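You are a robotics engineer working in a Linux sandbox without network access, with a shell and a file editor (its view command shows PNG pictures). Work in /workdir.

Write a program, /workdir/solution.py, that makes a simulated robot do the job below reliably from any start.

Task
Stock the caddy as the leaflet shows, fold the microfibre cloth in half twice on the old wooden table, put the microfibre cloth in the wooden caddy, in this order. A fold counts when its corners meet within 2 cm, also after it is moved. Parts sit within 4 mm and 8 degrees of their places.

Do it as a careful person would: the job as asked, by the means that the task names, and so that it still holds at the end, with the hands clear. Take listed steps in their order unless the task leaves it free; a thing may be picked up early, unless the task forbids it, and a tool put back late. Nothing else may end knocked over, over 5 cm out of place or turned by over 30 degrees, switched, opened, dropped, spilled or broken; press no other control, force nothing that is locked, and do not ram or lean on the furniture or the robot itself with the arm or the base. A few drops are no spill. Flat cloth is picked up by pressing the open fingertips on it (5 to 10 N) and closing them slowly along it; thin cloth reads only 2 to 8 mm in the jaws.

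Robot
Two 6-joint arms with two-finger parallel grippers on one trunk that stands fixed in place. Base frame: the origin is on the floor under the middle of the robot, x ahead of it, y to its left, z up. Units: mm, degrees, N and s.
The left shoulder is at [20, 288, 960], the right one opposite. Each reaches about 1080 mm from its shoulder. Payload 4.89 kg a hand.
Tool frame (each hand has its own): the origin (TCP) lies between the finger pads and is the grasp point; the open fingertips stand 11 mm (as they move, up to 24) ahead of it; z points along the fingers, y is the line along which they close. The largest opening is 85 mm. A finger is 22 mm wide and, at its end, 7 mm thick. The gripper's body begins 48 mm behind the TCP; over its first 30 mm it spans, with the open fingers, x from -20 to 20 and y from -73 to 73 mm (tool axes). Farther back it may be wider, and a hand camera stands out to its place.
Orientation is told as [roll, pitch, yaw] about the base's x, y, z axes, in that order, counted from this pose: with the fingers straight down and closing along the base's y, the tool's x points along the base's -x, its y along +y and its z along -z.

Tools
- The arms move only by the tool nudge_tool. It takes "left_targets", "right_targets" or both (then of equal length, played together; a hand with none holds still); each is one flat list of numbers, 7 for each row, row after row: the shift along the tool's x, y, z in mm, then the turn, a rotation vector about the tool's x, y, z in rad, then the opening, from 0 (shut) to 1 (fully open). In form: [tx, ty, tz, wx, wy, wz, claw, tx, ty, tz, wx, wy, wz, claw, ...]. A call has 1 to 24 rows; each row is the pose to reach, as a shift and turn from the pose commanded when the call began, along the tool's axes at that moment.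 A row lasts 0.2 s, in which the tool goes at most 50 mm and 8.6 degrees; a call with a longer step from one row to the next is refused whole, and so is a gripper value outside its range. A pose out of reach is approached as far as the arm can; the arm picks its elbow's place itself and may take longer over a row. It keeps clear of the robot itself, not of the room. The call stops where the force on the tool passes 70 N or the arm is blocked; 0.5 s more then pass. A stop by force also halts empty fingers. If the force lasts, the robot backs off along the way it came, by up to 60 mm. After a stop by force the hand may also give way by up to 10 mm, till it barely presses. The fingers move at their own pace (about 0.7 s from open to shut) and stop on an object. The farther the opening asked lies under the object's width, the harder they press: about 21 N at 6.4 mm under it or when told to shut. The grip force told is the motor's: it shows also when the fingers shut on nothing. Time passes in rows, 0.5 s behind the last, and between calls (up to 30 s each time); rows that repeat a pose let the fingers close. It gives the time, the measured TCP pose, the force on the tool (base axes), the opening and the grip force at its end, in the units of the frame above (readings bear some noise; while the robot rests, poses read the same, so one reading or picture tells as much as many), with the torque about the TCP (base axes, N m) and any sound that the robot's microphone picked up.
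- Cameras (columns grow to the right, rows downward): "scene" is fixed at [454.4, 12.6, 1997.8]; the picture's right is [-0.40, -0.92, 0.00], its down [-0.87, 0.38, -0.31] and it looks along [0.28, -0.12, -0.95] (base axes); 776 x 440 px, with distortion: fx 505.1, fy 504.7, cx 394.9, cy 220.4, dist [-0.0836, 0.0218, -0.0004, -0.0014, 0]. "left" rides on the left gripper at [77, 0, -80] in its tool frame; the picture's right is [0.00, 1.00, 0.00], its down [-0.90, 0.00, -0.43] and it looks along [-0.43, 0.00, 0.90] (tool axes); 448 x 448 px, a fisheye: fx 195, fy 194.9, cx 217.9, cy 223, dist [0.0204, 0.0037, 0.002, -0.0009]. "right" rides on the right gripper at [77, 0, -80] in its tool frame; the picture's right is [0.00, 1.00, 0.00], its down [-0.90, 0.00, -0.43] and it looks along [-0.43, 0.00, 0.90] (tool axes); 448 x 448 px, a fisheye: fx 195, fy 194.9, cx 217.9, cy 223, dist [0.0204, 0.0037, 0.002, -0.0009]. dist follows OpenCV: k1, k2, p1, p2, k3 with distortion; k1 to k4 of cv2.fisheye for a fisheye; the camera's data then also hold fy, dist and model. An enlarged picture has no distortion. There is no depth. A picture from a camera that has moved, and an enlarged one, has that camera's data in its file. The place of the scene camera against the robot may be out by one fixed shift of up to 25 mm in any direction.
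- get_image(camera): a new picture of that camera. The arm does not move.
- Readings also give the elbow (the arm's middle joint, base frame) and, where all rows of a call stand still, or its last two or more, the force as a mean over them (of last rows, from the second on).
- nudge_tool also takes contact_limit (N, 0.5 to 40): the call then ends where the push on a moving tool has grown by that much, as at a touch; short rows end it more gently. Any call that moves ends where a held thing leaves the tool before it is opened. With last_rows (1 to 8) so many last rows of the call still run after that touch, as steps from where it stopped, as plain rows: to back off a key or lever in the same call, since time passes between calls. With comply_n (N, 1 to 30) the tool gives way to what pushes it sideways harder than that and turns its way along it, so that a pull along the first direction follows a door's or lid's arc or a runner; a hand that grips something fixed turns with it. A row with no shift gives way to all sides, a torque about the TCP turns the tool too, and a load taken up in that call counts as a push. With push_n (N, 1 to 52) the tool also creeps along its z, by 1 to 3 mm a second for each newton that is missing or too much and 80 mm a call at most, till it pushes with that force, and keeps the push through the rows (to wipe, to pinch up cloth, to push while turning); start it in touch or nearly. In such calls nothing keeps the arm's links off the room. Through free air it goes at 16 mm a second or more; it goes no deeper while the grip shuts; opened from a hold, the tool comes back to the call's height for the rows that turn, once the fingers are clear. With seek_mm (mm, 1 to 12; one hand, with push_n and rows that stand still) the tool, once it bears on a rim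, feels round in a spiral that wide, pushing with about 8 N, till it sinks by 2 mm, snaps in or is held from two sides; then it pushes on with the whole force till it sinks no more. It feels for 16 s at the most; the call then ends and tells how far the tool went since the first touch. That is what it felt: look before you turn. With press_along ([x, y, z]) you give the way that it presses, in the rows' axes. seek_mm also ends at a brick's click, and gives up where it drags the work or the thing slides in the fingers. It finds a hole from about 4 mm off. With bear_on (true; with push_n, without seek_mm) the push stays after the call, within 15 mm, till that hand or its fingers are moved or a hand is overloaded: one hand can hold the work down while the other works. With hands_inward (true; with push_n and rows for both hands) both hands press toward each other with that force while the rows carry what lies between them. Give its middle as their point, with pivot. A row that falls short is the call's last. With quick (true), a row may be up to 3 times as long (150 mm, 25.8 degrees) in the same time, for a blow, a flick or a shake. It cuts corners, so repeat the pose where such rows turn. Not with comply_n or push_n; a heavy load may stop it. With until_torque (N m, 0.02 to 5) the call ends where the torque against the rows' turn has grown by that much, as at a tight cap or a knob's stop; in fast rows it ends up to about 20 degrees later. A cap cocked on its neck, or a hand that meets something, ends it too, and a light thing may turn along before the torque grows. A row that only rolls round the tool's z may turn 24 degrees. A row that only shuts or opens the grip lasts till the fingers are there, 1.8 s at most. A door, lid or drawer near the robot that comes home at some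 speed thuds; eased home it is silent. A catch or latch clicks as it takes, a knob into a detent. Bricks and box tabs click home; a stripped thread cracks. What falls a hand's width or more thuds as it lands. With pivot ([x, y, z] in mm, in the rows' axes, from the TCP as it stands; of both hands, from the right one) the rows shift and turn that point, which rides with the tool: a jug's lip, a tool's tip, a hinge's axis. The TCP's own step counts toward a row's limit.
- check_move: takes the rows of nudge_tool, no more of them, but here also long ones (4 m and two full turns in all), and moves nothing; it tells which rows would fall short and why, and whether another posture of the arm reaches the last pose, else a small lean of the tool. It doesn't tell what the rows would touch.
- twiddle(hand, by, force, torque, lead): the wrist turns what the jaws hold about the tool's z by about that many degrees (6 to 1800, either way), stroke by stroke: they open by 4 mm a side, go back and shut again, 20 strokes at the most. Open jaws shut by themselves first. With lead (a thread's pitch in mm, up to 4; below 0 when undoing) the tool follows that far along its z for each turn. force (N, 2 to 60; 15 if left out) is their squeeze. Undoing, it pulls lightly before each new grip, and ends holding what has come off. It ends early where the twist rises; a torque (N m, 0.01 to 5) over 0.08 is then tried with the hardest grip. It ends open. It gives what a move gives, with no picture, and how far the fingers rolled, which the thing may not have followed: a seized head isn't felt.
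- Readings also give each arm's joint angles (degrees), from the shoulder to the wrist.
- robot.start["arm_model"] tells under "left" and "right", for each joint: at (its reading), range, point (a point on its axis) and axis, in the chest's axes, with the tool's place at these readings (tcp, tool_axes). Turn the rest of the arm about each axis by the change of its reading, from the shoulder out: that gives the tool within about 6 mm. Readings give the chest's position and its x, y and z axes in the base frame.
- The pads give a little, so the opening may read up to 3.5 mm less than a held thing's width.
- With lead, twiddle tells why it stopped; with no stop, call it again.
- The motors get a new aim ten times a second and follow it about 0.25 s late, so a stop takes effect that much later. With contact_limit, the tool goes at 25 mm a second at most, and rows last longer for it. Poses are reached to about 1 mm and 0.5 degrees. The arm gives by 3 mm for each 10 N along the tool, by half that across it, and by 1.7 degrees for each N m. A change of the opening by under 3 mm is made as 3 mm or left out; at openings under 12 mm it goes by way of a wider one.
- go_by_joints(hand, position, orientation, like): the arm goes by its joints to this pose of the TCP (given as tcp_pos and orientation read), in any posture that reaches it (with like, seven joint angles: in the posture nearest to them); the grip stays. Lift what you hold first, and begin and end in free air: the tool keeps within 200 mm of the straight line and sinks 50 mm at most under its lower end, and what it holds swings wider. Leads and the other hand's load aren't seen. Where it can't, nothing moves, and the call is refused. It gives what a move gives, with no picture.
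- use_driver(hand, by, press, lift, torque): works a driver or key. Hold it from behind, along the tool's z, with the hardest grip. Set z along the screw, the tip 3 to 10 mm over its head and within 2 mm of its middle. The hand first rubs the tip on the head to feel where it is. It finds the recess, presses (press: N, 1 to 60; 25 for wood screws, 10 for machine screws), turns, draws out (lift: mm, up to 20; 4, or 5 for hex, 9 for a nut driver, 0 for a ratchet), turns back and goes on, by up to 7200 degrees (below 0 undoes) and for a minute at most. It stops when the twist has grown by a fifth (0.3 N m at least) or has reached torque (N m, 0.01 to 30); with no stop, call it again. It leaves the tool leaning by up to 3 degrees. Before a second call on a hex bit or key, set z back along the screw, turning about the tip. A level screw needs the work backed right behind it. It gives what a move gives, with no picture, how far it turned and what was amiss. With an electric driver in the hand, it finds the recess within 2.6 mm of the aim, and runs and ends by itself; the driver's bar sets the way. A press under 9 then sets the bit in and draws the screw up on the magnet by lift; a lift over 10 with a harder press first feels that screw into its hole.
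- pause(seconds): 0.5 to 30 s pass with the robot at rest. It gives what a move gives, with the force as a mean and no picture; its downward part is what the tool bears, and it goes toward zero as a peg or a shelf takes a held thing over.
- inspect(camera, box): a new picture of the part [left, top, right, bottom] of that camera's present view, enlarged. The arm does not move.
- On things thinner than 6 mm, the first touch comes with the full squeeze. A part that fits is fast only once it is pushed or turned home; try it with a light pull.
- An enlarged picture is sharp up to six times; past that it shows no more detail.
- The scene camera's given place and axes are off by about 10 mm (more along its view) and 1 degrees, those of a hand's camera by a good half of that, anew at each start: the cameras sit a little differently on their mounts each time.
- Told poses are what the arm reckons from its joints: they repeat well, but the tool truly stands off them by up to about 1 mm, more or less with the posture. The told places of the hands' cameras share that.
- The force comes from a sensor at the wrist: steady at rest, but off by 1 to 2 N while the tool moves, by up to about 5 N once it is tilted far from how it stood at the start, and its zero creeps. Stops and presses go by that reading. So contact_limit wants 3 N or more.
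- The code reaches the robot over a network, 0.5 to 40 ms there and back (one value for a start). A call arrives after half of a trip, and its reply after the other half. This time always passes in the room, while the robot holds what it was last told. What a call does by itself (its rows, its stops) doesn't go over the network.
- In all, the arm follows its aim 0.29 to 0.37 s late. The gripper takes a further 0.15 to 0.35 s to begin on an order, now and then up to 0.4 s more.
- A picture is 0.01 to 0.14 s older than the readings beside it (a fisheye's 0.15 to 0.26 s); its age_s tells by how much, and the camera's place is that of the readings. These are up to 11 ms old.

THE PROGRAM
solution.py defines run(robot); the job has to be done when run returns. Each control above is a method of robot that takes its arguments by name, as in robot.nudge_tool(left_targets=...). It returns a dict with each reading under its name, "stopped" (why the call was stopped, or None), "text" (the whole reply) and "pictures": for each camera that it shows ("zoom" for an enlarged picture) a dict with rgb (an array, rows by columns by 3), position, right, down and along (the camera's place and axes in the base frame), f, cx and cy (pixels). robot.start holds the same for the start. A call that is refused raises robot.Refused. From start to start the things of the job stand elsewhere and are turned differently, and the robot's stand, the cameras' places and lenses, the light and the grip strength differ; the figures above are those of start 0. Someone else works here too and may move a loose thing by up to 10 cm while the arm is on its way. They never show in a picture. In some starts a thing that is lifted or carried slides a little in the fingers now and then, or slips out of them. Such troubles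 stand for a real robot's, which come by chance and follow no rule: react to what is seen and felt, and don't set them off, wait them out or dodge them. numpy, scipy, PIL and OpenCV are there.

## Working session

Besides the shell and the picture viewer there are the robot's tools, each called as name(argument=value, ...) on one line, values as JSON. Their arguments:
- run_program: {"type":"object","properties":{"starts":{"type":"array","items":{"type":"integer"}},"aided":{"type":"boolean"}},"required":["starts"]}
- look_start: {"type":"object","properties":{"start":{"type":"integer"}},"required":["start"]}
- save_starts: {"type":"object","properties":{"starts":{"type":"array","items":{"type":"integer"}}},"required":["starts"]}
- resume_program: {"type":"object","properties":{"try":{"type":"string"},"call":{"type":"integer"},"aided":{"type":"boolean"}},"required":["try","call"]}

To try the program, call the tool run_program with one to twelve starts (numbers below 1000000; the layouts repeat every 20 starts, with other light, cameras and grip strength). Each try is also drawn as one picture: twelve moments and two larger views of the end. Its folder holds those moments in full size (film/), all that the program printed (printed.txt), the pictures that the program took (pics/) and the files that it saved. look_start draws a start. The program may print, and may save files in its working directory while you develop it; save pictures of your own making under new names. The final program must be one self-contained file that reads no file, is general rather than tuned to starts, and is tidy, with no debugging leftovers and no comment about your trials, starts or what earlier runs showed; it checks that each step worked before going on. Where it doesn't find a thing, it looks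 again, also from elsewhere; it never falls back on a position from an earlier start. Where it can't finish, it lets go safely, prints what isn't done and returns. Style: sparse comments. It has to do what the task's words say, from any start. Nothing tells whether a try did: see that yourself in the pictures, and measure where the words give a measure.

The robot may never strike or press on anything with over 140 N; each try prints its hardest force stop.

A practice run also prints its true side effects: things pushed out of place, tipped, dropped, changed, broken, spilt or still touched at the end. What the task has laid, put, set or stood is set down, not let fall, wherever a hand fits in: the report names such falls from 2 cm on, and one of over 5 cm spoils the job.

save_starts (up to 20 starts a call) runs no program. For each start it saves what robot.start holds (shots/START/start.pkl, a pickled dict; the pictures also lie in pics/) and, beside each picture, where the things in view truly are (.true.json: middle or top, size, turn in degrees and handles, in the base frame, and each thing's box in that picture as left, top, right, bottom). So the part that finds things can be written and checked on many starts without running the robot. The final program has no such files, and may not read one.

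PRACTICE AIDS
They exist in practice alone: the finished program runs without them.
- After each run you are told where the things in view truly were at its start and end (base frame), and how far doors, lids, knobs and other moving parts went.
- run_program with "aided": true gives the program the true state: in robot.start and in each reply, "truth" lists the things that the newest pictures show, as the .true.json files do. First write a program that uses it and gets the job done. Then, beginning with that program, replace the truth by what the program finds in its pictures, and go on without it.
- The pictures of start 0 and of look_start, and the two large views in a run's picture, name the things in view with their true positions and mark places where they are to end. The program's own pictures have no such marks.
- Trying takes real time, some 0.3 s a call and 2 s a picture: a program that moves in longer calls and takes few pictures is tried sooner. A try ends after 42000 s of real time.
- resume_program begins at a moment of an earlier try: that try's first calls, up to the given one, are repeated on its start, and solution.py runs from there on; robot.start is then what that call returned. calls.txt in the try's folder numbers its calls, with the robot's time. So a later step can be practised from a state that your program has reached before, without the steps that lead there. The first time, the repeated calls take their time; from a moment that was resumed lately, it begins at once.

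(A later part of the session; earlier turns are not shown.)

```bash
cd /workdir && grep -v " caddy " runs/073_start711/notes.txt | awk '/DROPPED torch/{f=1} f' | cut -c1-200 | head -150
```

```text
183   385 DROPPED torch from [137.9  -6.1  19.9] to [315.  -19.9 -14.5] 88
183   385 RETRY torch dropped
189   394 fallen 0.63
189   394 locate torch 2 450 0.63 [ 947.3 -164.6  765.5] tilt 90.00 err [-0.7  0.4  0.5] 88
189   394 plan 16 -inf None
189   394 plan 8 -49.97 (2, 33)
189   394 travel 24 19 [[781, -160, 901], [805, -136, 911], [829, -136, 917], [950, -135, 918], [950, -135, 918]]
192   417 fallen 0.41
192   417 locate torch 1 15 0.41 [ 947.4 -163.5  765.5] tilt 90.00 err [-0.6  1.5  0.5] 88
194   424 fallen 0.36
194   424 locate torch 1 15 0.36 [ 953.9 -142.5  765.5] tilt 90.00 err [ 5.9 22.5  0.5] 88
195   428 plan 16 26.11 (0, 30)
195   428 travel 24 5 [[950, -135, 922], [940, -192, 914]]
197   433 fallen 0.57
197   433 locate torch 1 15 0.57 [ 947.5 -164.2  765.5] tilt 90.00 err [-0.5  0.8  0.5] 88
198   436 plan 16 -inf None
198   436 plan 8 -43.73 (2, 21)
198   436 travel 24 20 [[940, -192, 915], [868, -204, 916], [892, -180, 917], [952, -132, 921], [951, -129, 921]]
201   448 fallen 0.49
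201   448 locate torch 1 15 0.49 [ 947.8 -165.3  765.5] tilt 90.00 err [-0.2 -0.3  0.5] 88
203   456 fallen 0.41
203   456 locate torch 1 15 0.41 [ 948.1 -165.1  765.5] tilt 90.00 err [ 0.1 -0.1  0.5] 88
204   460 plan 16 27.66 (0, 30)
204   460 travel 24 6 [[949, -129, 921], [935, -215, 914]]
206   466 fallen 0.51
206   466 locate torch 1 15 0.51 [ 948.2 -165.2  765.5] tilt 90.00 err [ 0.2 -0.2  0.5] 88
207   469 plan 16 -inf None
207   469 plan 8 -51.08 (2, 33)
207   469 travel 24 17 [[935, -215, 915], [947, -203, 916], [947, -191, 921], [951, -136, 922]]
210   480 fallen 0.44
210   480 locate torch 1 15 0.44 [ 947.3 -162.4  765.5] tilt 90.00 err [-0.7  2.6  0.5] 88
211   483 RETRY torch it does not keep still
217   494 fallen 0.66
217   494 locate torch 2 450 0.66 [ 947.5 -164.9  765.5] tilt 90.00 err [-0.5  0.1  0.5] 88
217   494 plan 16 -inf None
217   494 plan 8 -58.02 (2, 33)
217   494 travel 24 17 [[828, -174, 901], [864, -138, 910], [876, -138, 917], [950, -135, 918]]
220   517 fallen 0.40
220   517 locate torch 1 15 0.40 [ 947.4 -162.4  765.5] tilt 90.00 err [-0.6  2.6  0.5] 88
221   519 plan 16 23.53 (0, 30)
221   519 travel 24 16 [[950, -135, 922], [933, -152, 918], [933, -152, 915], [933, -212, 914]]
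224   532 fallen 0.51
224   532 locate torch 1 15 0.51 [ 947.7 -165.3  765.5] tilt 90.00 err [-0.3 -0.3  0.5] 88
225   535 plan 16 -inf None
225   535 plan 8 -58.54 (2, 33)
225   535 travel 24 16 [[932, -211, 915], [944, -199, 917], [944, -163, 921], [950, -136, 922]]
228   546 fallen 0.42
228   546 locate torch 1 15 0.42 [ 947.4 -162.2  765.5] tilt 90.00 err [-0.6  2.8  0.5] 88
229   548 plan 16 23.55 (0, 30)
229   548 travel 24 16 [[950, -135, 922], [932, -151, 917], [932, -151, 915], [932, -211, 914]]
232   562 fallen 0.52
232   562 locate torch 1 15 0.52 [ 947.9 -165.2  765.5] tilt 90.00 err [-0.1 -0.2  0.5] 88
233   565 plan 16 -inf None
233   565 plan 8 -58.70 (2, 33)
233   565 travel 24 16 [[932, -212, 915], [944, -200, 917], [944, -188, 921], [950, -136, 922]]
236   575 fallen 0.43
236   575 locate torch 1 15 0.43 [ 947.  -162.7  765.5] tilt 90.00 err [-1.   2.3  0.5] 88
237   578 RETRY torch it does not keep still
243   589 fallen 0.62
243   589 locate torch 2 450 0.62 [ 947.5 -164.8  765.5] tilt 90.00 err [-0.5  0.2  0.5] 88
243   589 plan 16 -inf None
243   589 plan 8 -66.05 (2, 33)
243   589 travel 24 17 [[828, -174, 902], [864, -138, 911], [876, -138, 917], [950, -135, 918]]
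246   612 fallen 0.44
246   612 locate torch 1 15 0.44 [ 947.  -163.5  765.5] tilt 90.00 err [-1.   1.5  0.5] 88
248   619 fallen 0.35
248   619 locate torch 1 15 0.35 [ 953.8 -142.   765.5] tilt 90.00 err [ 5.8 23.   0.5] 88
249   624 plan 16 -inf None
249   624 plan 8 -inf None
249   624 RETRY torch there is no room for the fingers
255   635 fallen 0.64
255   635 locate torch 2 450 0.64 [ 947.9 -164.9  765.5] tilt 90.00 err [-0.1  0.1  0.5] 88
255   635 plan 16 -inf None
255   635 plan 8 -74.48 (2, 33)
255   635 travel 24 17 [[828, -173, 901], [864, -137, 911], [888, -137, 917], [950, -135, 918]]
258   657 fallen 0.44
258   657 locate torch 1 15 0.44 [ 947.1 -162.5  765.5] tilt 90.00 err [-0.9  2.5  0.5] 88
259   660 plan 16 23.54 (0, 30)
259   660 travel 24 16 [[950, -135, 922], [932, -164, 918], [932, -164, 916], [932, -212, 914]]
262   672 fallen 0.54
262   672 locate torch 1 15 0.54 [ 947.7 -164.9  765.5] tilt 90.00 err [-0.3  0.1  0.5] 88
263   675 plan 16 -inf None
263   675 plan 8 -74.55 (2, 33)
263   675 travel 24 16 [[932, -212, 915], [944, -200, 917], [944, -176, 921], [950, -135, 922]]
266   686 fallen 0.42
266   686 locate torch 1 15 0.42 [ 947.1 -162.4  765.5] tilt 90.00 err [-0.9  2.6  0.5] 88
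267   688 plan 16 23.54 (0, 30)
267   688 travel 24 16 [[950, -135, 922], [932, -163, 918], [932, -163, 915], [932, -211, 914]]
270   700 fallen 0.53
270   700 locate torch 1 15 0.53 [ 947.8 -165.1  765.5] tilt 90.00 err [-0.2 -0.1  0.5] 88
271   703 plan 16 -inf None
271   703 plan 8 -74.53 (2, 33)
271   703 travel 24 16 [[932, -211, 915], [932, -211, 917], [932, -151, 921], [950, -136, 922]]
274   714 fallen 0.43
274   714 locate torch 1 15 0.43 [ 947.1 -162.9  765.5] tilt 90.00 err [-0.9  2.1  0.5] 88
275   716 RETRY torch it does not keep still
281   727 fallen 0.63
281   727 locate torch 2 450 0.63 [ 947.7 -164.8  765.5] tilt 90.00 err [-0.3  0.2  0.5] 88
281   727 plan 16 -inf None
281   727 plan 8 -82.21 (2, 33)
281   727 travel 24 17 [[828, -174, 902], [864, -138, 911], [876, -138, 917], [950, -135, 918]]
284   750 fallen 0.42
284   750 locate torch 1 15 0.42 [ 947.2 -162.9  765.5] tilt 90.00 err [-0.8  2.1  0.5] 88
285   752 plan 16 23.54 (0, 30)
285   752 travel 24 16 [[950, -135, 922], [932, -152, 918], [932, -152, 915], [932, -212, 914]]
288   764 fallen 0.50
288   764 locate torch 1 15 0.50 [ 947.8 -165.   765.5] tilt 90.00 err [-0.2  0.   0.5] 88
289   766 plan 16 -inf None
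289   766 plan 8 -82.69 (2, 33)
289   766 travel 24 16 [[932, -212, 915], [944, -200, 917], [944, -152, 921], [950, -135, 922]]
292   777 fallen 0.43
292   777 locate torch 1 15 0.43 [ 947.1 -162.5  765.5] tilt 90.00 err [-0.9  2.5  0.5] 88
293   780 plan 16 23.54 (0, 30)
293   780 travel 24 16 [[950, -136, 922], [932, -152, 918], [932, -152, 915], [932, -212, 914]]
296   792 fallen 0.51
296   792 locate torch 1 15 0.51 [ 947.8 -165.3  765.5] tilt 90.00 err [-0.2 -0.3  0.5] 88
297   794 plan 16 -inf None
297   794 plan 8 -82.77 (2, 33)
297   794 travel 24 16 [[933, -212, 915], [945, -200, 917], [945, -164, 921], [950, -136, 922]]
300   805 fallen 0.43
300   805 locate torch 1 15 0.43 [ 947.  -163.5  765.5] tilt 90.00 err [-1.   1.5  0.5] 88
302   812 fallen 0.26
302   812 locate torch 1 15 0.26 [ 948.3 -163.4  765.5] tilt 90.00 err [0.3 1.6 0.5] 88
303   816 RETRY torch it does not keep still
309   827 fallen 0.65
309   827 locate torch 2 450 0.65 [ 947.7 -164.8  765.5] tilt 90.00 err [-0.3  0.2  0.5] 88
309   827 plan 16 -inf None
309   827 plan 8 -90.20 (2, 33)
309   827 travel 24 17 [[828, -174, 903], [864, -138, 911], [876, -138, 917], [950, -135, 918]]
312   848 fallen 0.44
312   848 locate torch 1 15 0.44 [ 947.1 -163.4  765.5] tilt 90.00 err [-0.9  1.6  0.5] 88
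314   854 fallen 0.33
314   854 locate torch 1 15 0.33 [ 953.4 -142.5  765.5] tilt 90.00 err [ 5.4 22.5  0.5] 88
315   858 plan 16 23.55 (0, 30)
315   858 travel 24 15 [[950, -136, 922], [938, -155, 918], [938, -155, 915], [938, -191, 914]]
318   870 fallen 0.51
318   870 locate torch 1 15 0.51 [ 947.7 -165.7  765.5] tilt 90.00 err [-0.3 -0.7  0.5] 88
319   872 plan 16 -inf None
319   872 plan 8 -90.69 (2, 33)
319   872 travel 24 15 [[938, -192, 915], [938, -192, 917], [950, -180, 922], [950, -136, 922]]
322   883 fallen 0.44
322   883 locate torch 1 15 0.44 [ 947.3 -162.5  765.5] tilt 90.00 err [-0.7  2.5  0.5] 88
323   885 plan 16 23.55 (0, 30)
323   885 travel 24 16 [[950, -136, 921], [932, -152, 917], [932, -152, 915], [932, -212, 914]]
326   898 fallen 0.51
326   898 locate torch 1 15 0.51 [ 947.7 -165.1  765.5] tilt 90.00 err [-0.3 -0.1  0.5] 88
327   900 plan 16 -inf None
327   900 plan 8 -39.56 (2, 21)
327   900 travel 24 6 [[932, -211, 914], [951, -130, 921]]
329   903 fallen 0.48
```

```bash
cd /workdir && cat dev/items.py && cat dev/bench.py
```

```text
SIDEWAYS = grid(np.arange(-8, 9, 2), np.arange(-8, 9, 2), [0]).reshape(-1, 3)
STANDING, LYING, LEANING = np.array([[9, 9, 0, 0, 0], [5, 0, 5, 0, 6], [5, 3, 5, 6, 6]])


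def upright(axis):
    """A frame whose z is the axis."""
    x = unit(np.cross([0.0, 1.0, 0.0] if abs(axis[2]) > 0.8 else UP, axis))
    return np.c_[x, np.cross(axis, x), axis]


class Thing:
    """One of the round items, by the middle of its foot and its axis."""

    def __init__(self, kind, foot, axis=UP):
        self.kind, self.foot, self.axis = kind, np.array(foot, float), unit(axis)
        self.frame = upright(self.axis)
        self.length = kind.parts[-1][1]
        self.radius = max(part[2] for part in kind.parts)
        self.middle = self.foot + self.axis * self.length / 2
        self.stands = self.axis[2] > 0.96

    def moved(self, p, R):
        return Thing(self.kind, p + R @ self.foot, R @ self.axis)

    def pointed(self, axis):
        return Thing(self.kind, self.middle - axis * self.length / 2, axis)

    def cloud(self):
        P = [[0, 0, z] + r * ring(int(r) + 6) for a, b, r, _ in self.kind.parts
             for z in np.linspace(a, b, int((b - a) / 9) + 2)]
        P += [[0, 0, z] + r * ring(int(r) + 1) for z in (0, self.length) for r in (0, self.kind.parts[-1][2] / 2)]
        return self.foot + np.vstack(P) @ self.frame.T

    def blocks(self, eye, P, grow=0.0, reach=1.0):
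        """Which lines of sight from the eye to the points pass through it."""
        o, d = (eye - self.foot) @ self.frame, (P - eye) @ self.frame
        dz = np.where(np.abs(d[..., 2]) < 1e-6, 1e-6, d[..., 2])
        closest = -(d[..., :2] @ o[:2]) / np.maximum((d[..., :2] ** 2).sum(-1), 1e-9)
        hit = np.zeros(P.shape[:-1], bool)
        for a, b, r, _ in self.kind.parts:
            ta, tb = (a - grow - o[2]) / dz, (b + grow - o[2]) / dz
            lo, hi = np.maximum(np.minimum(ta, tb), 0), np.minimum(np.maximum(ta, tb), reach)
            t = np.clip(closest, lo, hi)[..., None]
            hit |= (lo < hi) & (np.linalg.norm(o[:2] + t * d[..., :2], axis=-1) < r + grow)
        return hit

    def outline(self, view, things=()):
        """Points and tangents, in its own frame, of its contour and of the borders between its colours."""
        eye = (view.eye - self.foot) @ self.frame
        P, T, border = [], [], []
        parts = self.kind.parts
        for i, (a, b, r, colour) in enumerate(parts):
            n = ring(int(3 * r) + 4)
            for z, other in ((a, parts[max(i - 1, 0)][3]), (b, colour)):
                P.append([0, 0, z] + r * n)
                T.append(np.cross(UP, n))
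                border += [other != colour] * len(n)
            if np.hypot(*eye[:2]) > r + 1:
                angle = np.degrees(np.arccos(r / np.hypot(*eye[:2])))
                count = max(0, int((b - a) / 2.5))
                for side in (-1, 1):
                    edge = r * turn(heading(eye) + side * angle)[:, 0]
                    P.append(edge + np.linspace(a, b, count + 2)[1:-1, None] * UP)
                    T.append(np.tile(UP, (count, 1)))
                    border += [False] * count
        P, T = np.vstack(P), np.vstack(T)
        W = self.foot + P @ self.frame.T
        ok = np.where(border, ~self.blocks(view.eye, W, -0.1), ~self.blocks(view.eye, W, -0.1, 9.0))
        ok &= view.sees(W, things)
        return P[ok], T[ok]

    def skin(self):
        """Points, normals, areas and colours of its surface, in its own frame."""
        P, N, area, colours = [], [], [], []
        parts = self.kind.parts
        for a, b, r, colour in parts:
            count = int((b - a) / 10) + 1
            for z in np.linspace(a, b, 2 * count + 1)[1::2]:
                P.append([0, 0, z] + 0.9 * r * ring(8))
                N.append(ring(8))
                area += [(b - a) / count * r * np.pi / 4] * 8
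                colours += [colour] * 8
        for (_, _, r, colour), z, side in ((parts[0], 0, -1), (parts[-1], self.length, 1)):
            P.append([0, 0, z] + 0.75 * r * ring(8))
            N.append(np.tile(side * UP, (8, 1)))
            area += [r * r * np.pi / 8] * 8
            colours += [colour] * 8
        return np.vstack(P), np.vstack(N), np.array(area), colours


def fit_thing(view, thing, slack, things=(), reaches=(3, 2, 1.2)):
    """Refines a thing's pose from its edges. slack: how far it may shift and tilt along its own axes."""
    def place(q):
        q = q * slack
        return thing.foot + thing.frame @ q[:3], thing.frame @ Rot.from_rotvec([q[3] / 60, q[4] / 60, 0]).as_matrix()

    def outline(q):
        o, R = place(q)
        now = Thing(thing.kind, o, R[:, 2])
        return [v @ now.frame.T @ R for v in now.outline(view, things)]

    o, R = place(track(view, np.zeros(5), outline, place, reaches, lambda q: np.repeat(0.4 * q, 12)))
    return Thing(thing.kind, o, R[:, 2])


def colour_match(views, kind, feet, axis, things=()):
    """How well the pictures' colours fit the item at each of these feet, from 0 to 1."""
    model = Thing(kind, np.zeros(3), axis)
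    P, N, area, colours = model.skin()
    level = np.round(2 * P[:, 2] / model.length).astype(int)
    P, N, ends, colours = P @ model.frame.T, N @ model.frame.T, N[:, 2] != 0, np.array(colours)
    spine = feet[:, None] + np.outer([0.1, 0.5, 0.9], axis) * model.length
    groups = [(name, end, (colours == name) & (ends == end))
              for name in set(colours) - {'any'} for end in (False, True)]
    hits, shown, weights = np.zeros((3, len(groups), len(feet)))
    around, count = np.zeros((2, len(feet)))
    for view in views:
        line = view.eye - spine[:, 1]
        size = (view.f[0] / np.linalg.norm(line, axis=1)) ** 2
        line = unit(line)
        side = unit(np.cross(axis, line) + 1e-6)[:, None]
        seen = view.sees(spine + model.radius * np.cross(side, axis), things)
        weight = np.maximum(line @ N.T - 0.25, 0) * area * size[:, None]
        for i, (name, end, group) in enumerate(groups):
            w = weight[:, group] * seen[:, level[group]]
            glare = 0.25 * (end and name in HUES)
            if name in HUES and abs(axis[2]) < 0.5:
                glare = np.maximum(glare, 0.65 * view.shows('burnt', feet[:, None] + P[group]))
            hits[i] += (w * np.maximum(view.shows(name, feet[:, None] + P[group]), glare)).sum(1)
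            shown[i] += w.sum(1)
            weights[i] += weight[:, group].sum(1) + 0.03 * (not end) * area[group].sum() * size
        side = side * (model.radius + 7)
        out = view.shows(kind.parts[0][3], np.concatenate([spine + side, spine - side], 1))
        around += (out * np.tile(seen, 2)).mean(1)
        count += seen.mean(1)
    share = np.sqrt(weights) / np.maximum(np.sqrt(weights).sum(0), 1e-6)
    match = np.exp((share * np.log(0.02 + (hits + 0.01 * weights) / (shown + 0.05 * weights + 1e-6))).sum(0))
    return match * (1 - 0.6 * around / np.maximum(count, 1e-6)) * ramp(count, 0.3, 0.9)


def edge_match(view, thing, things=()):
    P, T = thing.outline(view, things)
    return view.support(thing.foot + P @ thing.frame.T, T @ thing.frame.T).mean() if len(P) > 15 else 0.0


def settle(views, thing, shifts, things):
    """Tries small shifts of a guess against colours and edges: rating, thing and the picture that shows it best."""
    outlines = [thing.outline(view, things) for view in views]
    i = np.argmax([len(P) * v.f[0] / np.linalg.norm(v.eye - thing.middle) for v, (P, _) in zip(views, outlines)])
    view, (P, T) = views[i], outlines[i]
    if len(P) < 15:
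        return 0.0, thing, view
    edges = view.contrast(thing.foot + P @ thing.frame.T, T @ thing.frame.T, shifts)
    rating = edges * np.sqrt(colour_match(views, thing.kind, thing.foot + shifts, thing.axis, things))
    return rating.max(), Thing(thing.kind, thing.foot + shifts[rating.argmax()], thing.axis), view


def swing(views, thing, things):
    """Settles a guess of a lying item at the best heading near its own."""
    return max((settle(views, thing.pointed(turn(yaw) @ thing.axis), SIDEWAYS / 2, things)
                for yaw in range(-9, 10, 3)), key=lambda r: r[0])


def best_thing(views, kind, guesses, things, keep=10):
    """The best of the guesses, a list of (feet, axis), fitted to the pictures, and its rating from 0 to 1."""
    ranked = []
    for feet, axis in guesses:
        match = colour_match(views, kind, feet, axis, things) if len(feet) else np.zeros(1)
        for _ in range(8):
            i = match.argmax()
            if match[i] > 0.15:
                ranked.append((match[i], Thing(kind, feet[i], axis)))
                match = match * (np.linalg.norm(feet - feet[i], axis=1) > 14)
    ranked.sort(key=lambda r: -r[0])
    ranked = sorted((settle(views, thing, SIDEWAYS, things) for _, thing in ranked[:keep]), key=lambda r: -r[0])
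    if all(thing.stands for _, thing, _ in ranked):
        ranked = ranked[:3]
    else:
        ranked = sorted((swing(views, thing.pointed(end * thing.axis), things)
                         for _, thing, _ in ranked[:6] for end in (1, -1)), key=lambda r: -r[0])[:6]
    best = None, 0.0
    for rough, thing, view in ranked:
        if rough > 0.75 * ranked[0][0]:
            rise = abs(thing.axis[2])
            thing = fit_thing(view, thing, STANDING if rise > 0.9 else LYING if rise < 0.1 else LEANING, things)
            colours = colour_match(views, kind, thing.foot[None], thing.axis, things)[0]
            best = max(best, (thing, colours * edge_match(view, thing, things)), key=lambda b: b[1])
    return best


def fallen(kind, spots, ground):
    """Guesses for an item that lies, leans or stands on its head with its middle over one of the spots."""
    length = kind.parts[-1][1]
    along, radii = np.array([(z - length / 2, r) for a, b, r, _ in kind.parts for z in (a, (a + b) / 2, b)]).T
    guesses = [(spots + length * UP, -UP)] if length < 70 else []
    for yaw, rise in grid(np.arange(0, 360, 15), [-18, 0, 18]).reshape(-1, 2):
        axis = turn(yaw) @ turn(rise, [0, -1, 0])[:, 0]
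        under = ground(spots[:, None] + np.outer(along, axis))
        middles = np.c_[spots[:, :2], (under + radii - along * axis[2]).max(1)]
        guesses.append((middles[(rise == 0) | (rise * (under[:, -1] - under[:, 0]) > 0)] - axis * length / 2, axis))
    return guesses


def held_thing(view, held, things):
    """Where the held item lies in the tool's frame now, and a rating: it may have slid or swung in the fingers."""
    p, R, _ = view.hand
    kind = held.kind
    grip = held.foot - held.axis * (held.foot[2] - 14) / held.axis[2] if held.axis[2] < -0.7 else held.middle
    best = held, 0.0
    for swings, sides in (([-5, -2.5, 0, 2.5, 5], [0]), (np.arange(-40, 41, 5), np.arange(-12, 13, 3))):
        guesses = [held.moved(p, R)]
        for swing in swings:
            S = turn(swing, [0, 1, 0])
            thing = held.moved(grip - S @ grip, S)
            slides = grid(np.arange(kind.hold[0] - held.length - 8, 7), sides).reshape(-1, 2)
            slides = slides @ [thing.axis, np.cross([0, 1, 0], thing.axis)] @ R.T
            guesses.append(settle([view], thing.moved(p, R), slides, things)[:2])
        for thing in guesses[:1] + [g[1] for g in sorted(guesses[1:], key=lambda g: -g[0])[:3]]:
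            for slack in ([1, 1, 1, 0, 0], [1, 1, 1, 0.6, 0.6]):
                thing = fit_thing(view, thing, np.array(slack), things, (2, 1.2))
                colours = colour_match([view], kind, thing.foot[None], thing.axis, things)[0]
                now = thing.moved(-p @ R, R.T)
                rating = edge_match(view, thing, things) * np.sqrt(colours)
                rating -= min(0.12, 1.2 * np.linalg.norm(now.axis - held.axis))
                best = max(best, (now, rating), key=lambda b: b[1])
        if best[1] > 0.5:
            break
    return best


class Bench:
    """What stands where on the table, kept up to date from the pictures."""

    def __init__(self, body):
        self.body = body
        self.loose, self.filled = {}, []
        self.caddy = self.leaflet = self.edge = None

    def things(self, but=None):
        return [t for t in [*self.loose.values(), *map(self.caddy.seated, self.filled)] if t.kind is not but]

    def obstacles(self, but=None):
        return np.vstack([self.leaflet] + [t.cloud() for t in self.things(but)])

    def places(self):
        return {None: self.caddy.top, **{t.kind: t.foot for t in self.things()}}

    def changed(self, places):
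        return any(kind not in places or np.linalg.norm(p - places[kind]) > 7 for kind, p in self.places().items())

    def survey(self):
        """Finds the caddy, learns from it how the camera truly sits, and then finds the rest."""
        body = self.body
        body.go({'left': PARK})
        for eye in ((690, -250, 1170), (640, -90, 1170), (760, -300, 1150), (600, -200, 1120)):
            body.fix = np.zeros(6)
            views = [body.look_from(eye, tool())]
            pose, rating = find_caddy(views[0], eye, 300, loose=True)
            if rating < 0.4:
                continue
            for dx, dy, z, yaw, pitch in ((60, -170, 1050, 0, 0), (40, -80, 1070, 80, 0), (-10, -40, 1040, 140, -15),
                                          (40, 60, 1040, -80, 0), (-90, 100, 1110, 10, -25)):
                views.append(body.look_from((pose[0] + dx, pose[1] + dy, z), tool(yaw, pitch)))
            poses = [find_caddy(view, pose, 30, height=pose[3], loose=True)[0] for view in views]
            body.fix, pose, agree = calibrate(views, poses)
            self.caddy = Caddy(pose)
            foot, yaw, seen = find_leaflet([views[0], views[-1]], at(pose, TABLE))
            self.leaflet = leaflet_cloud(foot, yaw)
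            self.edge, sharp = find_edge(views, self.caddy)
            note('survey', body.fix / MOUNT, pose, agree, seen, sharp)
            if agree > 0.7 and abs(pose[3] - RIM) < 4 and seen > 0.25 and sharp > 0.35:
                for kind in KINDS:
                    self.locate(views, kind, at(pose, 0) + [60, -120, 0], 380, 0.2)
                return
        raise Failed('the caddy, the leaflet and the table could not be made out')

    def locate(self, views, kind, near, span, least, stood=True):
        """Looks for an item within span of a point, in any posture, and notes where it is."""
        others, seat = [self.caddy, *self.things(kind)], self.caddy.seated(kind)
        steps = np.arange(-span, span + 1, 5)
        spots = grid(near[0] + steps, near[1] + steps, [0]).reshape(-1, 3)
        spots = spots[spots[:, 0] > self.edge]
        spots[:, 2] = self.caddy.ground(spots)
        marks = spots[:, None] + grid([-12, 0, 12], [-12, 0, 12], [12, 35]).reshape(-1, 3)
        hint = np.mean([(view.shows(kind.parts[0][3], marks) * view.inside(view.project(marks))).max(1)
                        for view in views], 0)
        spots = spots[(hint > 0.3) | (apart(spots, near) < 20)]
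        guesses = [(spots[apart(spots, seat.foot) > 7], UP), (seat.foot[None], UP)]
        thing, rating = best_thing(views, kind, guesses, others)
        if rating < (least if stood else 0.65):
            guesses = fallen(kind, spots[np.round(spots[:, :2].sum(1) / 5) % 2 == 0], self.caddy.ground)
            other, better = best_thing(views, kind, guesses, others, keep=40)
            note('fallen', better)
            if better > max(rating + 0.05, 0.3 * stood):
                thing, rating = other, better
        note('locate', kind.name, len(views), span, rating, thing=thing)
        if rating < least:
            return False
        self.forget(kind)
        if thing.stands and apart(thing.foot, seat.foot) < 7:
            self.filled.append(kind)
        else:
            self.loose[kind] = thing
        return True

    def forget(self, kind):
        self.loose.pop(kind, None)
        self.filled = [other for other in self.filled if other is not kind]

    def follow_caddy(self, view, held=()):
        """Finds the caddy anew, in case it was moved; tells whether the picture shows it."""
        things = [*self.loose.values(), *held]
        pose, rating = fit_caddy(view, self.caddy.pose, self.filled, [*self.things(), *held])
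        least = 0.6
        if rating < 0.8:
            other = find_caddy(view, pose, 130, self.filled, things, pose[3])[0]
            other, better = fit_caddy(view, other, self.filled, things + [*map(Caddy(other).seated, self.filled)])
            if better > max(rating + 0.12, 0.66):
                pose, rating = other, better
            elif apart(other, pose) < 2 and apart(pose, self.caddy.pose) < 2:
                least = 0.45
        note('caddy', rating, caddy=pose)
        if rating > least:
            self.caddy = Caddy(pose)
        return rating > least

    def follow_things(self, view, but=None, held=()):
        """Looks for the loose items near the hand that are no longer where they were."""
        for kind, thing in list(self.loose.items()):
            others = [self.caddy, *self.things(kind), *held]
            spine = thing.foot + np.outer([0.1, 0.5, 0.9], thing.axis) * thing.length
            if kind is not but and np.linalg.norm(thing.middle - view.eye) < 380 and view.sees(spine, others).all():
                match = colour_match([view], kind, thing.foot[None], thing.axis, others)[0]
                if match * edge_match(view, thing, others) < 0.2:
                    self.locate([view], kind, thing.middle, 130, 0.42)
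```

```bash
cd /workdir && cat dev/t_662.py; cat dev/v_lying.py; cat dev/ly.sh; cat dev/j71.py; ls dev
```

```text
exec(open('/workdir/dev/replay.py').read())
def note(*a,thing=None,**k):
    if a[0] in('locate','fallen'): print('    ',*[round(x,2) if isinstance(x,float) else x for x in a], *(() if thing is None else (thing.middle.round(1),thing.axis.round(2))))
r=Run('071_start662'); r.calibrate()
b=Bench(r.body); b.caddy=Caddy(r.pose); b.filled=KINDS[:4]; b.edge=450; k=KINDS[4]
a=turn(128)[:,0]; true=Thing(k,np.array([851,-185,765.5])-a*58.7,a)
ims=[]
for n,w in ((133,85),(135,85),(152,39),(155,39),(158,39),(161,39),(175,39),(184,39),(193,39),(202,39),(223,39),(226,47)):
    v=r.view(n,w); b.filled=KINDS[:4]; b.follow_caddy(v); others=[b.caddy,*b.things(k)]
    t=fit_thing(v,true,LYING,others)
    print(n,'true: colour %.2f edge %.2f'%(colour_match([v],k,t.foot[None],t.axis,others)[0],edge_match(v,t,others)),t.middle.round(1),t.axis.round(2))
    b.locate([v],k,true.middle,15,0.22,False)
    c=v.project(true.middle[None])[0].astype(int); sl=np.s_[max(0,c[1]-70):max(0,c[1]-70)+140,c[0]-70:c[0]+70]
    A=cv2.resize(v.rgb[sl][...,::-1],None,fx=2.2,fy=2.2); B=cv2.resize((v.tint('black')[sl]*255).astype('u1'),None,fx=2.2,fy=2.2)
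    cv2.putText(A,str(n),(4,18),0,.6,(0,255,255),2); ims.append(np.vstack([A,cv2.cvtColor(B,cv2.COLOR_GRAY2BGR)]))
cv2.imwrite('/workdir/pics/m.png',np.vstack([np.hstack(ims[:6]),np.hstack(ims[6:])]))
exec(open('/workdir/dev/t_lying.py').read().split("if __name__")[0])
D=pickle.load(open('/workdir/dev/lying.pkl','rb')); ims=[]
for i in map(int,sys.argv[1:]):
    o=D[i]; b=bench_of(o); views=[V(e,o['fix']) for e in o['views']]; T=truth(o['true']); K=T.kind; b.follow_caddy(views[-1]); rng=np.random.default_rng(i)
    if len(views)==1:
        a=turn(rng.normal()*2)@T.axis; b.loose[K]=Thing(K,T.middle+at(rng.normal(size=2)*2,0)-a*T.length/2,a); b.locate(views,K,b.loose[K].middle,15,.22,False)
    else: b.locate(views,K,T.middle+at(rng.normal(size=2)*30,0),200,.34,False)
    r,t=got[-1]; others=[b.caddy,*b.things(K)]
    for v in views:
        c=v.project(T.middle[None])[0]; h=int(np.clip(195*85/np.linalg.norm(T.middle-v.eye),45,130)); k=190/h
        M=np.array([[k,0,190-k*c[0]],[0,k,190-k*c[1]]]); im=cv2.warpAffine(v.rgb,M,(380,380),flags=cv2.INTER_CUBIC); txt=f'{i} '
        for th,col in((T,(0,255,0)),(t,(255,0,0))):
            if th is None: continue
            P,_=th.outline(v,others)
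            if len(P):
                for u in v.project(th.foot+P@th.frame.T)@M[:,:2].T+M[:,2]: cv2.circle(im,(int(round(u[0])),int(round(u[1]))),1,col,-1)
            f=fit_thing(v,th,LYING,others); txt+='%.2f*%.2f '%(colour_match(views,K,f.foot[None],f.axis,others)[0],edge_match(v,f,others))
        cv2.putText(im,txt,(4,18),0,.55,(255,255,0),2); ims.append(im)
sheet(ims,5,'/workdir/pics/m.png')
#!/bin/bash
# ly.sh STRIDE [kind]
cd /workdir; export OMP_NUM_THREADS=1 OPENBLAS_NUM_THREADS=1
python dev/t_lying.py 0 2 "$@" & python dev/t_lying.py 1 2 "$@"; wait
python - <<'F'
import pickle,numpy as np,collections
R=sorted(sum((pickle.load(open(f'/tmp/ly_{p}.pkl','rb')) for p in (0,1)),[])); S=collections.defaultdict(collections.Counter); bad=[]
for i,run,n,k,v,ok,r,d,a,tilt,t in R:
    c='miss' if not ok else 'wrong' if d>10 or 15<a<165 else 'flip' if a>165 else 'rough' if d>4 or a>4 else 'good'
    S[k,v][c]+=1; S[k,v]['t']+=t
    if c!='good': bad.append(f'{i}:{k[:3]}{v}:{c}:{r:.2f}/{d:.0f}/{a:.0f}')
for k in sorted(S): c=S[k]; t=c.pop('t'); print(k,dict(c),'%.1fs'%(t/sum(c.values())))
print(' '.join(bad))
F
import numpy as np
exec(open('/workdir/dev/j28.py').read().split("\nR={")[0])
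R={660:([730,-178,-90],[[850,-238,786],[853,-122,782],[807,-178,812],[799,-256,807],[868,-179,815],[799,-103,809]],[[601,-249,765],[613,-248,776],[617,-245,759],[611,-245,764]]),
661:([698,-45,-90],[[818,-102,786],[819,12,782],[773,-45,812],[766,-122,807],[835,-45,815],[766,31,809]],[[559,-116,770],[571,-119,777],[565,-119,759],[561,-115,764]]),
663:([667,-185,-93],[[783,-249,786],[791,-134,782],[743,-190,812],[732,-265,807],[804,-192,815],[739,-113,809]],[[523,-255,768],[537,-252,777],[534,-251,759],[531,-255,764]]),
664:([690,-135,-87],[[812,-187,786],[810,-71,782],[766,-132,812],[763,-208,807],[827,-127,815],[755,-57,809]],[[555,-213,768],[565,-213,777],[564,-212,759],[560,-208,764]]),
665:([678,-143,-90],[[799,-200,786],[801,-84,782],[755,-142,812],[748,-219,807],[815,-142,815],[748,-66,809]],[[540,-209,767],[551,-214,777],[554,-217,759],[549,-208,764]]),
666:([722,-184,-87],[[845,-237,786],[841,-120,782],[797,-181,812],[794,-257,807],[859,-176,815],[787,-105,809]],[[587,-263,767],[597,-264,777],[599,-261,759],[592,-258,763]]),
667:([748,-131,-89],[[869,-186,786],[869,-70,782],[825,-129,812],[819,-206,807],[885,-127,815],[815,-53,809]],[[611,-206,767],[623,-212,777],[628,-217,759],[623,-210,764]]),
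668:([687,-43,-90],[[807,-101,786],[810,14,782],[763,-44,812],[755,-120,807],[824,-43,815],[756,32,809]],[[546,-117,768],[558,-115,777],[556,-115,759],[554,-116,764]]),
669:([632,-158,-90],[[751,-215,786],[753,-100,782],[707,-157,812],[700,-234,807],[770,-158,815],[701,-82,809]],[[495,-230,769],[507,-229,777],[503,-226,759],[500,-225,764]]),
670:([647,-142,-94],[[763,-208,786],[773,-92,782],[723,-147,812],[712,-222,807],[784,-150,815],[722,-70,809]],[[503,-210,767],[513,-208,776],[518,-207,759],[512,-207,764]]),
671:([634,-137,-92],[[752,-199,786],[757,-84,782],[710,-140,812],[701,-216,807],[771,-140,815],[705,-64,809]],[[497,-215,764],[509,-217,776],[513,-212,759],[509,-214,764]])}
for s,(c,i,k) in R.items(): show(s,k); seats(s,np.array(c,float),i)
base.py
bench.py
body.py
cam.py
cand_0.pkl
cand_1.pkl
cand_old_0.pkl
cand_old_1.pkl
cl.py
dbg.py
e1.py
e10.py
e11.py
e12.py
e13.py
e14.py
e15.py
e16.py
e17.py
e18.py
e19.py
e2.py
e20.py
e21.py
e22.py
e23.py
e24.py
e25.py
e26.py
e27.py
e28.py
e3.py
e4.py
e5.py
e6.py
e7.py
e8.py
e9.py
ed.py
final.py
fix.pkl
fix_lying.py
fold.py
geo.py
grid.py
head.py
items.py
j28.py
j29.py
j40.py
j53.py
j60.py
j61.py
j64.py
j65.py
j71.py
judge.py
lib.py
lint.py
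logm.py
ly.sh
lying.pkl
main.py
mk.sh
mk_lying.py
mont.py
off.py
opt.py
poses.pkl
poses2.pkl
rep.py
rep2.py
replay.py
scene.py
see.py
sh.py
spy.py
stock.py
strips.pkl
t_17.py
t_403.py
t_574.py
t_612.py
t_612b.py
t_642.py
t_662.py
t_bias.py
t_black.py
t_col.py
t_det.py
t_fold.py
t_fold2.py
t_hang.py
t_hang2.py
t_hang3.py
t_held.py
t_held2.py
t_held3.py
t_leaf.py
t_lie.py
t_lie2.py
t_low.py
t_lying.py
t_norm.py
t_orig.py
t_pack.py
t_plan.py
t_plan2.py
t_pose.py
t_pose2.py
t_pose3.py
t_prof.py
t_rate.py
t_rate2.py
t_rate3.py
t_reg.py
t_roll.py
t_see.py
t_side.py
t_stage.py
t_strip.py
t_wall.py
v.sh
v_lying.py
var.py
var0.py
```

```bash
cd /workdir && cat dev/fold.py; cat dev/main.py
```

```text
# Where each hand pinches, from the middle of the ridge that the two raise, and its turn.
IN_LINE = {'left': ([125, 0, 0], 0), 'right': ([-125, 0, 0], 0)}
ABREAST = {'left': ([0, 60, 0], -90), 'right': ([0, -60, 0], 90)}
OFF_CORNER = {'left': ([0, 62, 0], -90), 'right': ([0, -50, 0], 90)}
# The cloth as it lies flat, folded once and folded twice, and how it is pinched then.
Stage = namedtuple('Stage', 'size thickness grips opening tilt push sinking_rows')
OPEN = Stage((318, 318), 6, IN_LINE, 0.5, 0, 7, 3)
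STRIP = Stage((322, 158), 12, ABREAST, 0.6, 0, 7, 3)
PACK = Stage((162, 162), 19, OFF_CORNER, 0.75, 12, 9, 5)
STAGES = OPEN, STRIP, PACK


def hand_poses(grips, p, yaw, tilt=0):
    S = turn(yaw) @ turn(tilt, [0, 1, 0])
    return {h: (p + S @ offset, S @ tool(twist)) for h, (offset, twist) in grips.items()}


def rolled(p, R, angle):
    """The right hand's pose, turned about the ridge in its fingertips as far as it stays in reach."""
    for share in np.linspace(1, 0, 11):
        S = turn(share * angle, -R[:, 0])
        if reachable('right', p + tips(0) * (S @ UP - UP), S @ R):
            break
    return p + tips(0) * (S @ UP - UP), S @ R


def ridge(cloth, stage):
    """The middle and the turn of the line to pinch. The offsets allow for the layers' sliding as they are laid.
    The twice folded cloth is taken round its spine, with the far fingers lower so that they catch the bottom layer."""
    if stage is OPEN:
        p, yaw = cloth.middle + cloth.frame @ [0, -4.5, 0], cloth.yaw + 0.35
    elif stage is STRIP:
        p, yaw = cloth.middle + cloth.frame @ [-11, -3, 0], cloth.yaw - 0.1
    else:
        far_right, far_left = cloth.corners[2:]
        yaw = heading(far_left - far_right) - 90
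        p = (far_left + far_right) / 2 + turn(yaw) @ [-22, 0, 0]
    back = turn(yaw) @ turn(stage.tilt, [0, 1, 0]) @ UP
    return at(p, TABLE + stage.thickness + 1) + tips(85 * stage.opening) * back, yaw


class Folder:
    """Folds the cloth and lays it in the caddy, with both hands. Lifted by a line across it, the cloth hangs
    in two halves, which stay together as it is drawn down to one side."""

    def __init__(self, bench):
        self.bench, self.body = bench, bench.body
        self.near = self.grips = self.seen = None

    def wall(self):
        """How far the caddy reaches to the left."""
        return self.bench.caddy.cloud()[:, 1].max()

    def lane(self, p):
        """A y near the point's that is in reach of both hands and clear of the caddy."""
        return min(p[1], max(175, self.wall() + 160))

    def find(self):
        """The cloth as it lies, seen whole from above, and its stage."""
        bench, body = self.bench, self.body
        if self.near is None:
            self.near = bench.caddy.top + [0, 300, 0]
        for dx, dy, yaw in ((0, 0, 0), (0, 0, 0), (0, 0, 30), (0, 150, 0), (60, -200, -30), (-60, -400, 0), (0, 0, 0)):
            target, R = at(self.near, TABLE) + [dx, dy, 0], tool(yaw)
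            view = body.look_with(*leaned('right', target + 415 * UP - R @ body.lens['position'], R, target))
            bench.follow_caddy(view)
            outline, plain = find_cloth(view, target, bench.things())
            if outline is not None:
                cloth = Patch(outline)
                note('cloth', plain, cloth.middle, cloth.yaw, cloth.sides, cloth.area / cloth.size.prod(), cloth=cloth)
                self.near = cloth.middle
                if plain > 0.97 and apart(cloth.middle, target) < 60:
                    stage = min(STAGES, key=lambda s: np.abs(cloth.size - s.size).max())
                    if np.abs(cloth.size - stage.size).max() > 30 or cloth.area < 0.85 * cloth.size.prod():
                        raise Failed('the cloth does not lie as it should')
                    return cloth, stage
        raise Failed('the cloth is nowhere to be seen whole')

    def in_place(self, cloth, stage):
        """Tells whether a new picture shows the cloth's outline where it was."""
        view, things = self.body.look(), [self.body.left_hand(), self.bench.caddy, *self.bench.things()]
        rim = cloth.outline[::6] * [1, 1, 0]
        out = unit(rim - at(cloth.middle, 0))
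        levels = TABLE, TABLE + stage.thickness + 6
        inner, outer = (np.array([rim + d * out + z * UP for z in levels]) for d in (-5, 7))
        seen = (view.sees(inner, things) & view.sees(outer, things)).all(0)
        agrees = (view.shows('blue', inner).max(0) > 0.5) & (view.shows('blue', outer).min(0) < 0.5)
        note('in place', seen.sum(), agrees[seen].mean())
        return agrees[seen].sum() >= 0.7 * seen.sum()

    def drag(self, cloth, stage, shift):
        """Slides the cloth by the fingertips of one hand, set near its leading edge."""
        body, rim = self.body, cloth.outline - cloth.middle
        p = at(cloth.middle + 0.7 * rim[(unit(rim) @ unit(shift)).argmax()], TABLE + stage.thickness + tips(60) + 1)
        hand = max(HANDS, key=lambda h: posture(h, p, tool())[0])
        R = tool((heading(shift) + 90) % 180 - 90)
        note('drag', hand, p, shift)
        if hand == 'left':
            body.go({'right': (body.pos('right') - [0, 300, 0],)})
        body.go({hand: (*leaned(hand, at(p, 950), R), 0.7)}, {hand: (p + 30 * UP, R)})
        body.go({hand: (p,)}, contact_limit=8)
        body.still({hand: [0.7] * 3}, push_n=5)
        body.go({hand: (body.pos(hand) + shift,)}, step=8, push_n=5)
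        body.go({hand: leaned(hand, at(body.pos(hand), 950), R)})
        body.go({'left': PARK})
        self.near = cloth.middle + shift

    def take(self, cloth, stage):
        """Pinches the cloth with both hands; returns the middle and the turn of the ridge."""
        body, (p, yaw) = self.body, ridge(cloth, stage)
        poses = hand_poses(stage.grips, p, yaw, stage.tilt)
        inward = at([self.bench.edge + 165, max(160, self.wall() + stage.size[1] / 2 + 65)] - p[:2], 0)
        for share in np.linspace(0, 1, 11):
            if all(reachable(h, q + share * inward + 40 * UP, R, 20 if share else 5) for h, (q, R) in poses.items()):
                break
        if share:
            self.drag(cloth, stage, share * inward)
            raise Retry('the cloth lay out of reach')
        for h in ('right', 'left'):
            q, R = poses[h]
            body.go({h: (*leaned(h, at(q, 980) + OUTWARD[h], R), stage.opening)})
        self.grips = stage.grips
        body.go({h: leaned(h, at(q, 900), R) for h, (q, R) in poses.items()},
                {h: (q + 30 * UP, R) for h, (q, R) in poses.items()})
        body.go(poses, hold=1, contact_limit=15)
        if not self.in_place(cloth, stage):
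            raise Retry('the cloth was moved')
        self.pinch(stage)
        return p, yaw

    def pinch(self, stage):
        """Presses the fingertips on the cloth and closes them slowly along it."""
        body, rows = self.body, [stage.opening] * stage.sinking_rows + list(np.linspace(stage.opening, 0, 12))
        for _ in range(4):
            if not body.still({h: rows + [0] * 5 for h in HANDS}, push_n=stage.push):
                break
            rows = list(np.arange(min(map(body.width, HANDS)) / 85, 0, -stage.opening / 11))
        # A fingertip that bears on the table can stall the jaws.
        if max(map(body.width, HANDS)) > 22:
            body.go({h: (body.pos(h) + 3 * UP,) for h in HANDS}, step=2, hold=5)
        note('pinch', *[(body.width(h), body.read[h + '_finger_force'], body.pos(h)[2].item()) for h in HANDS])
        self.check_hold()

    def check_hold(self):
        if not all(2 < self.body.width(h) < 26 for h in HANDS):
            raise Retry('the fingers do not hold the cloth')

    def carry(self, path, step, roll=0):
        """Takes the ridge through places (x, y, z, turn), with the right hand rolled about it."""
        for *p, yaw in path:
            poses = hand_poses(self.grips, np.array(p), yaw)
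            poses['right'] = rolled(*poses['right'], roll)
            stop = {h: leaned(h, *pose) for h, pose in poses.items()}
            for _ in range(3):
                stopped = self.body.go(stop, step=step)
                self.check_hold()
                if not stopped:
                    break
            self.near = np.array(p)

    def evening_roll(self, y):
        """Hangs the cloth over the table and looks at its corners. Rolling the right hand shifts the layers against
        each other; returns the roll that brings the corners together."""
        self.carry([(self.bench.edge + 100, y, 975, 0)], 20)
        self.body.robot.pause(seconds=0.5)
        patch = self.body.pos('right') + grid(np.arange(-60, 60, 0.5), np.arange(-55, 20, 0.5), [-145])[:, :, 0]
        ends = layer_ends(self.body.look(patch[::20, ::20].reshape(-1, 3)), patch)
        note('ends', ends, hang=True)
        return 0 if ends is None else np.clip(4 * (ends[0] - ends[1] - 5), -25, 25)

    def let_go(self):
        body, self.grips = self.body, None
        body.still({h: [max(claw, body.claw[h]) for claw in (0.1, 0.2, 0.3, 0.4, 0.4, 0.4)] for h in HANDS})
        body.go({h: leaned(h, at(body.pos(h), 920), body.rot(h)) for h in HANDS}, step=25)
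        body.go({h: leaned(h, at(body.pos(h), 980) + OUTWARD[h], body.rot(h)) for h in HANDS})
        body.go({'left': PARK})

    def set_down(self):
        """Lays what still hangs from the hands on the table, and lets go."""
        body = self.body
        if self.grips:
            p = (body.pos('left') + body.pos('right')) / 2
            if p[2] > 810:
                x, y = self.bench.edge + 200, self.wall() + 190
                body.go(*({h: leaned(h, *pose) for h, pose in hand_poses(self.grips, q, 0).items()}
                          for q in (at(p, 975), np.array([x - 150, y, 975]), np.array([x, y, 810]))), step=20)
                self.near = np.array([x - 80, y, TABLE])
            self.let_go()

    def fold_once(self, p, yaw):
        x = self.bench.edge + 211
        y = max(self.wall() + 70, min(100, p[1] + 10))
        self.carry([((p[0] + x) / 2, (p[1] + y) / 2, 930, yaw / 2), (x, y - 35, 932, 0)], 15)
        self.carry([(x, y + 10, 915, 0), (x, y + 150, 782, 0), (x, y + 160, 782, 0)], 18)
        self.near -= [0, 70, 0]

    def fold_again(self, p, yaw):
        """The hanging halves are lowered well clear of the table's edge, then drawn over it, which keeps them taut."""
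        x, y = self.bench.edge, self.lane(p)
        self.carry([(p[0] - 20, p[1], 940, yaw)], 20)
        roll = self.evening_roll(y)
        self.carry([(x - 62, y, 945, 0), (x - 62, y, 865, 0)], 20, roll)
        self.carry([(x - 24, y, 850, 0), (x + 31, y, 805, 0), (x + 71, y, 797, 0), (x + 178, y, 792, 0)], 16, roll)
        note('laid', roll, hang=True)
        self.near -= [60, 0, 0]

    def caddy_stays(self, caddy):
        hanging = Boxes(self.near, caddy.frame, [[[-120, -90, -190], [25, 90, 0]]])
        self.bench.follow_caddy(self.body.look(), [self.body.left_hand(), hanging])
        return np.linalg.norm((self.bench.caddy.pose - caddy.pose) * [1, 1, 2, 0]) < 10

    def stow(self, p, yaw):
        """The folded cloth hangs by its spine and is drawn over the caddy's near wall."""
        self.carry([(p[0] - 60, p[1], 945, yaw)], 20)
        roll = min(0, self.evening_roll(self.lane(p)))
        for _ in range(4):
            caddy = self.bench.caddy
            for leg, step in (([(-225, 975)], 25), ([(-225, 910), (-200, 908), (-150, 885)], 18),
                              ([(-105, 845)], 18), ([(-56, 808), (-17, 798)], 12)):
                self.carry([(*caddy.point(s, 0, z), caddy.pose[2] + 1.5) for s, z in leg], step, roll)
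                if not self.caddy_stays(caddy):
                    self.carry([(*at(self.near, 975), caddy.pose[2])], 20, roll)
                    break
            else:
                self.near = caddy.point(-55, 0, FLOOR)
                note('laid', roll, hang=True)
                return
        raise Failed('the caddy does not keep still')

    def bring_to(self, folds):
        """Works on the cloth till a picture shows that many folds; one more stands for its lying in the caddy."""
        trouble = 'the cloth did not stay as it was laid'
        for _ in range(7):
            if self.seen is None:
                self.seen = self.find()
            cloth, stage = self.seen
            inside = (self.bench.caddy.ground(0.85 * cloth.corners + 0.15 * cloth.middle) == FLOOR).all()
            if STAGES.index(stage) + (stage is PACK and inside) >= folds:
                return
            self.seen = None
            try:
                (self.fold_once, self.fold_again, self.stow)[STAGES.index(stage)](*self.take(cloth, stage))
                self.let_go()
            except Retry as error:
                note('RETRY', error)
                trouble = error
                self.set_down()
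        raise Failed(trouble)


def run(robot):
    bench = Bench(Body(robot))
    stocker, folder = Stocker(bench), Folder(bench)
    steps = [('finding the things', bench.survey),
             *((f'putting the {kind.name} in its hole', partial(stocker.stock, kind)) for kind in KINDS),
             ('checking the stocked caddy', stocker.check),
             ('the first fold', partial(folder.bring_to, 1)),
             ('the second fold', partial(folder.bring_to, 2)),
             ('putting the cloth in the caddy', partial(folder.bring_to, 3))]
    for i, (name, step) in enumerate(steps):
        try:
            step()
        except Exception as error:
            print(f'Stopped at {name}: {error}. Not done:', ', '.join(name for name, _ in steps[i:]))
            with suppress(robot.Refused):
                folder.set_down()
                stocker.set_down()
            return
    print('Done: the caddy is stocked, and the cloth lies in it, folded twice.')
```

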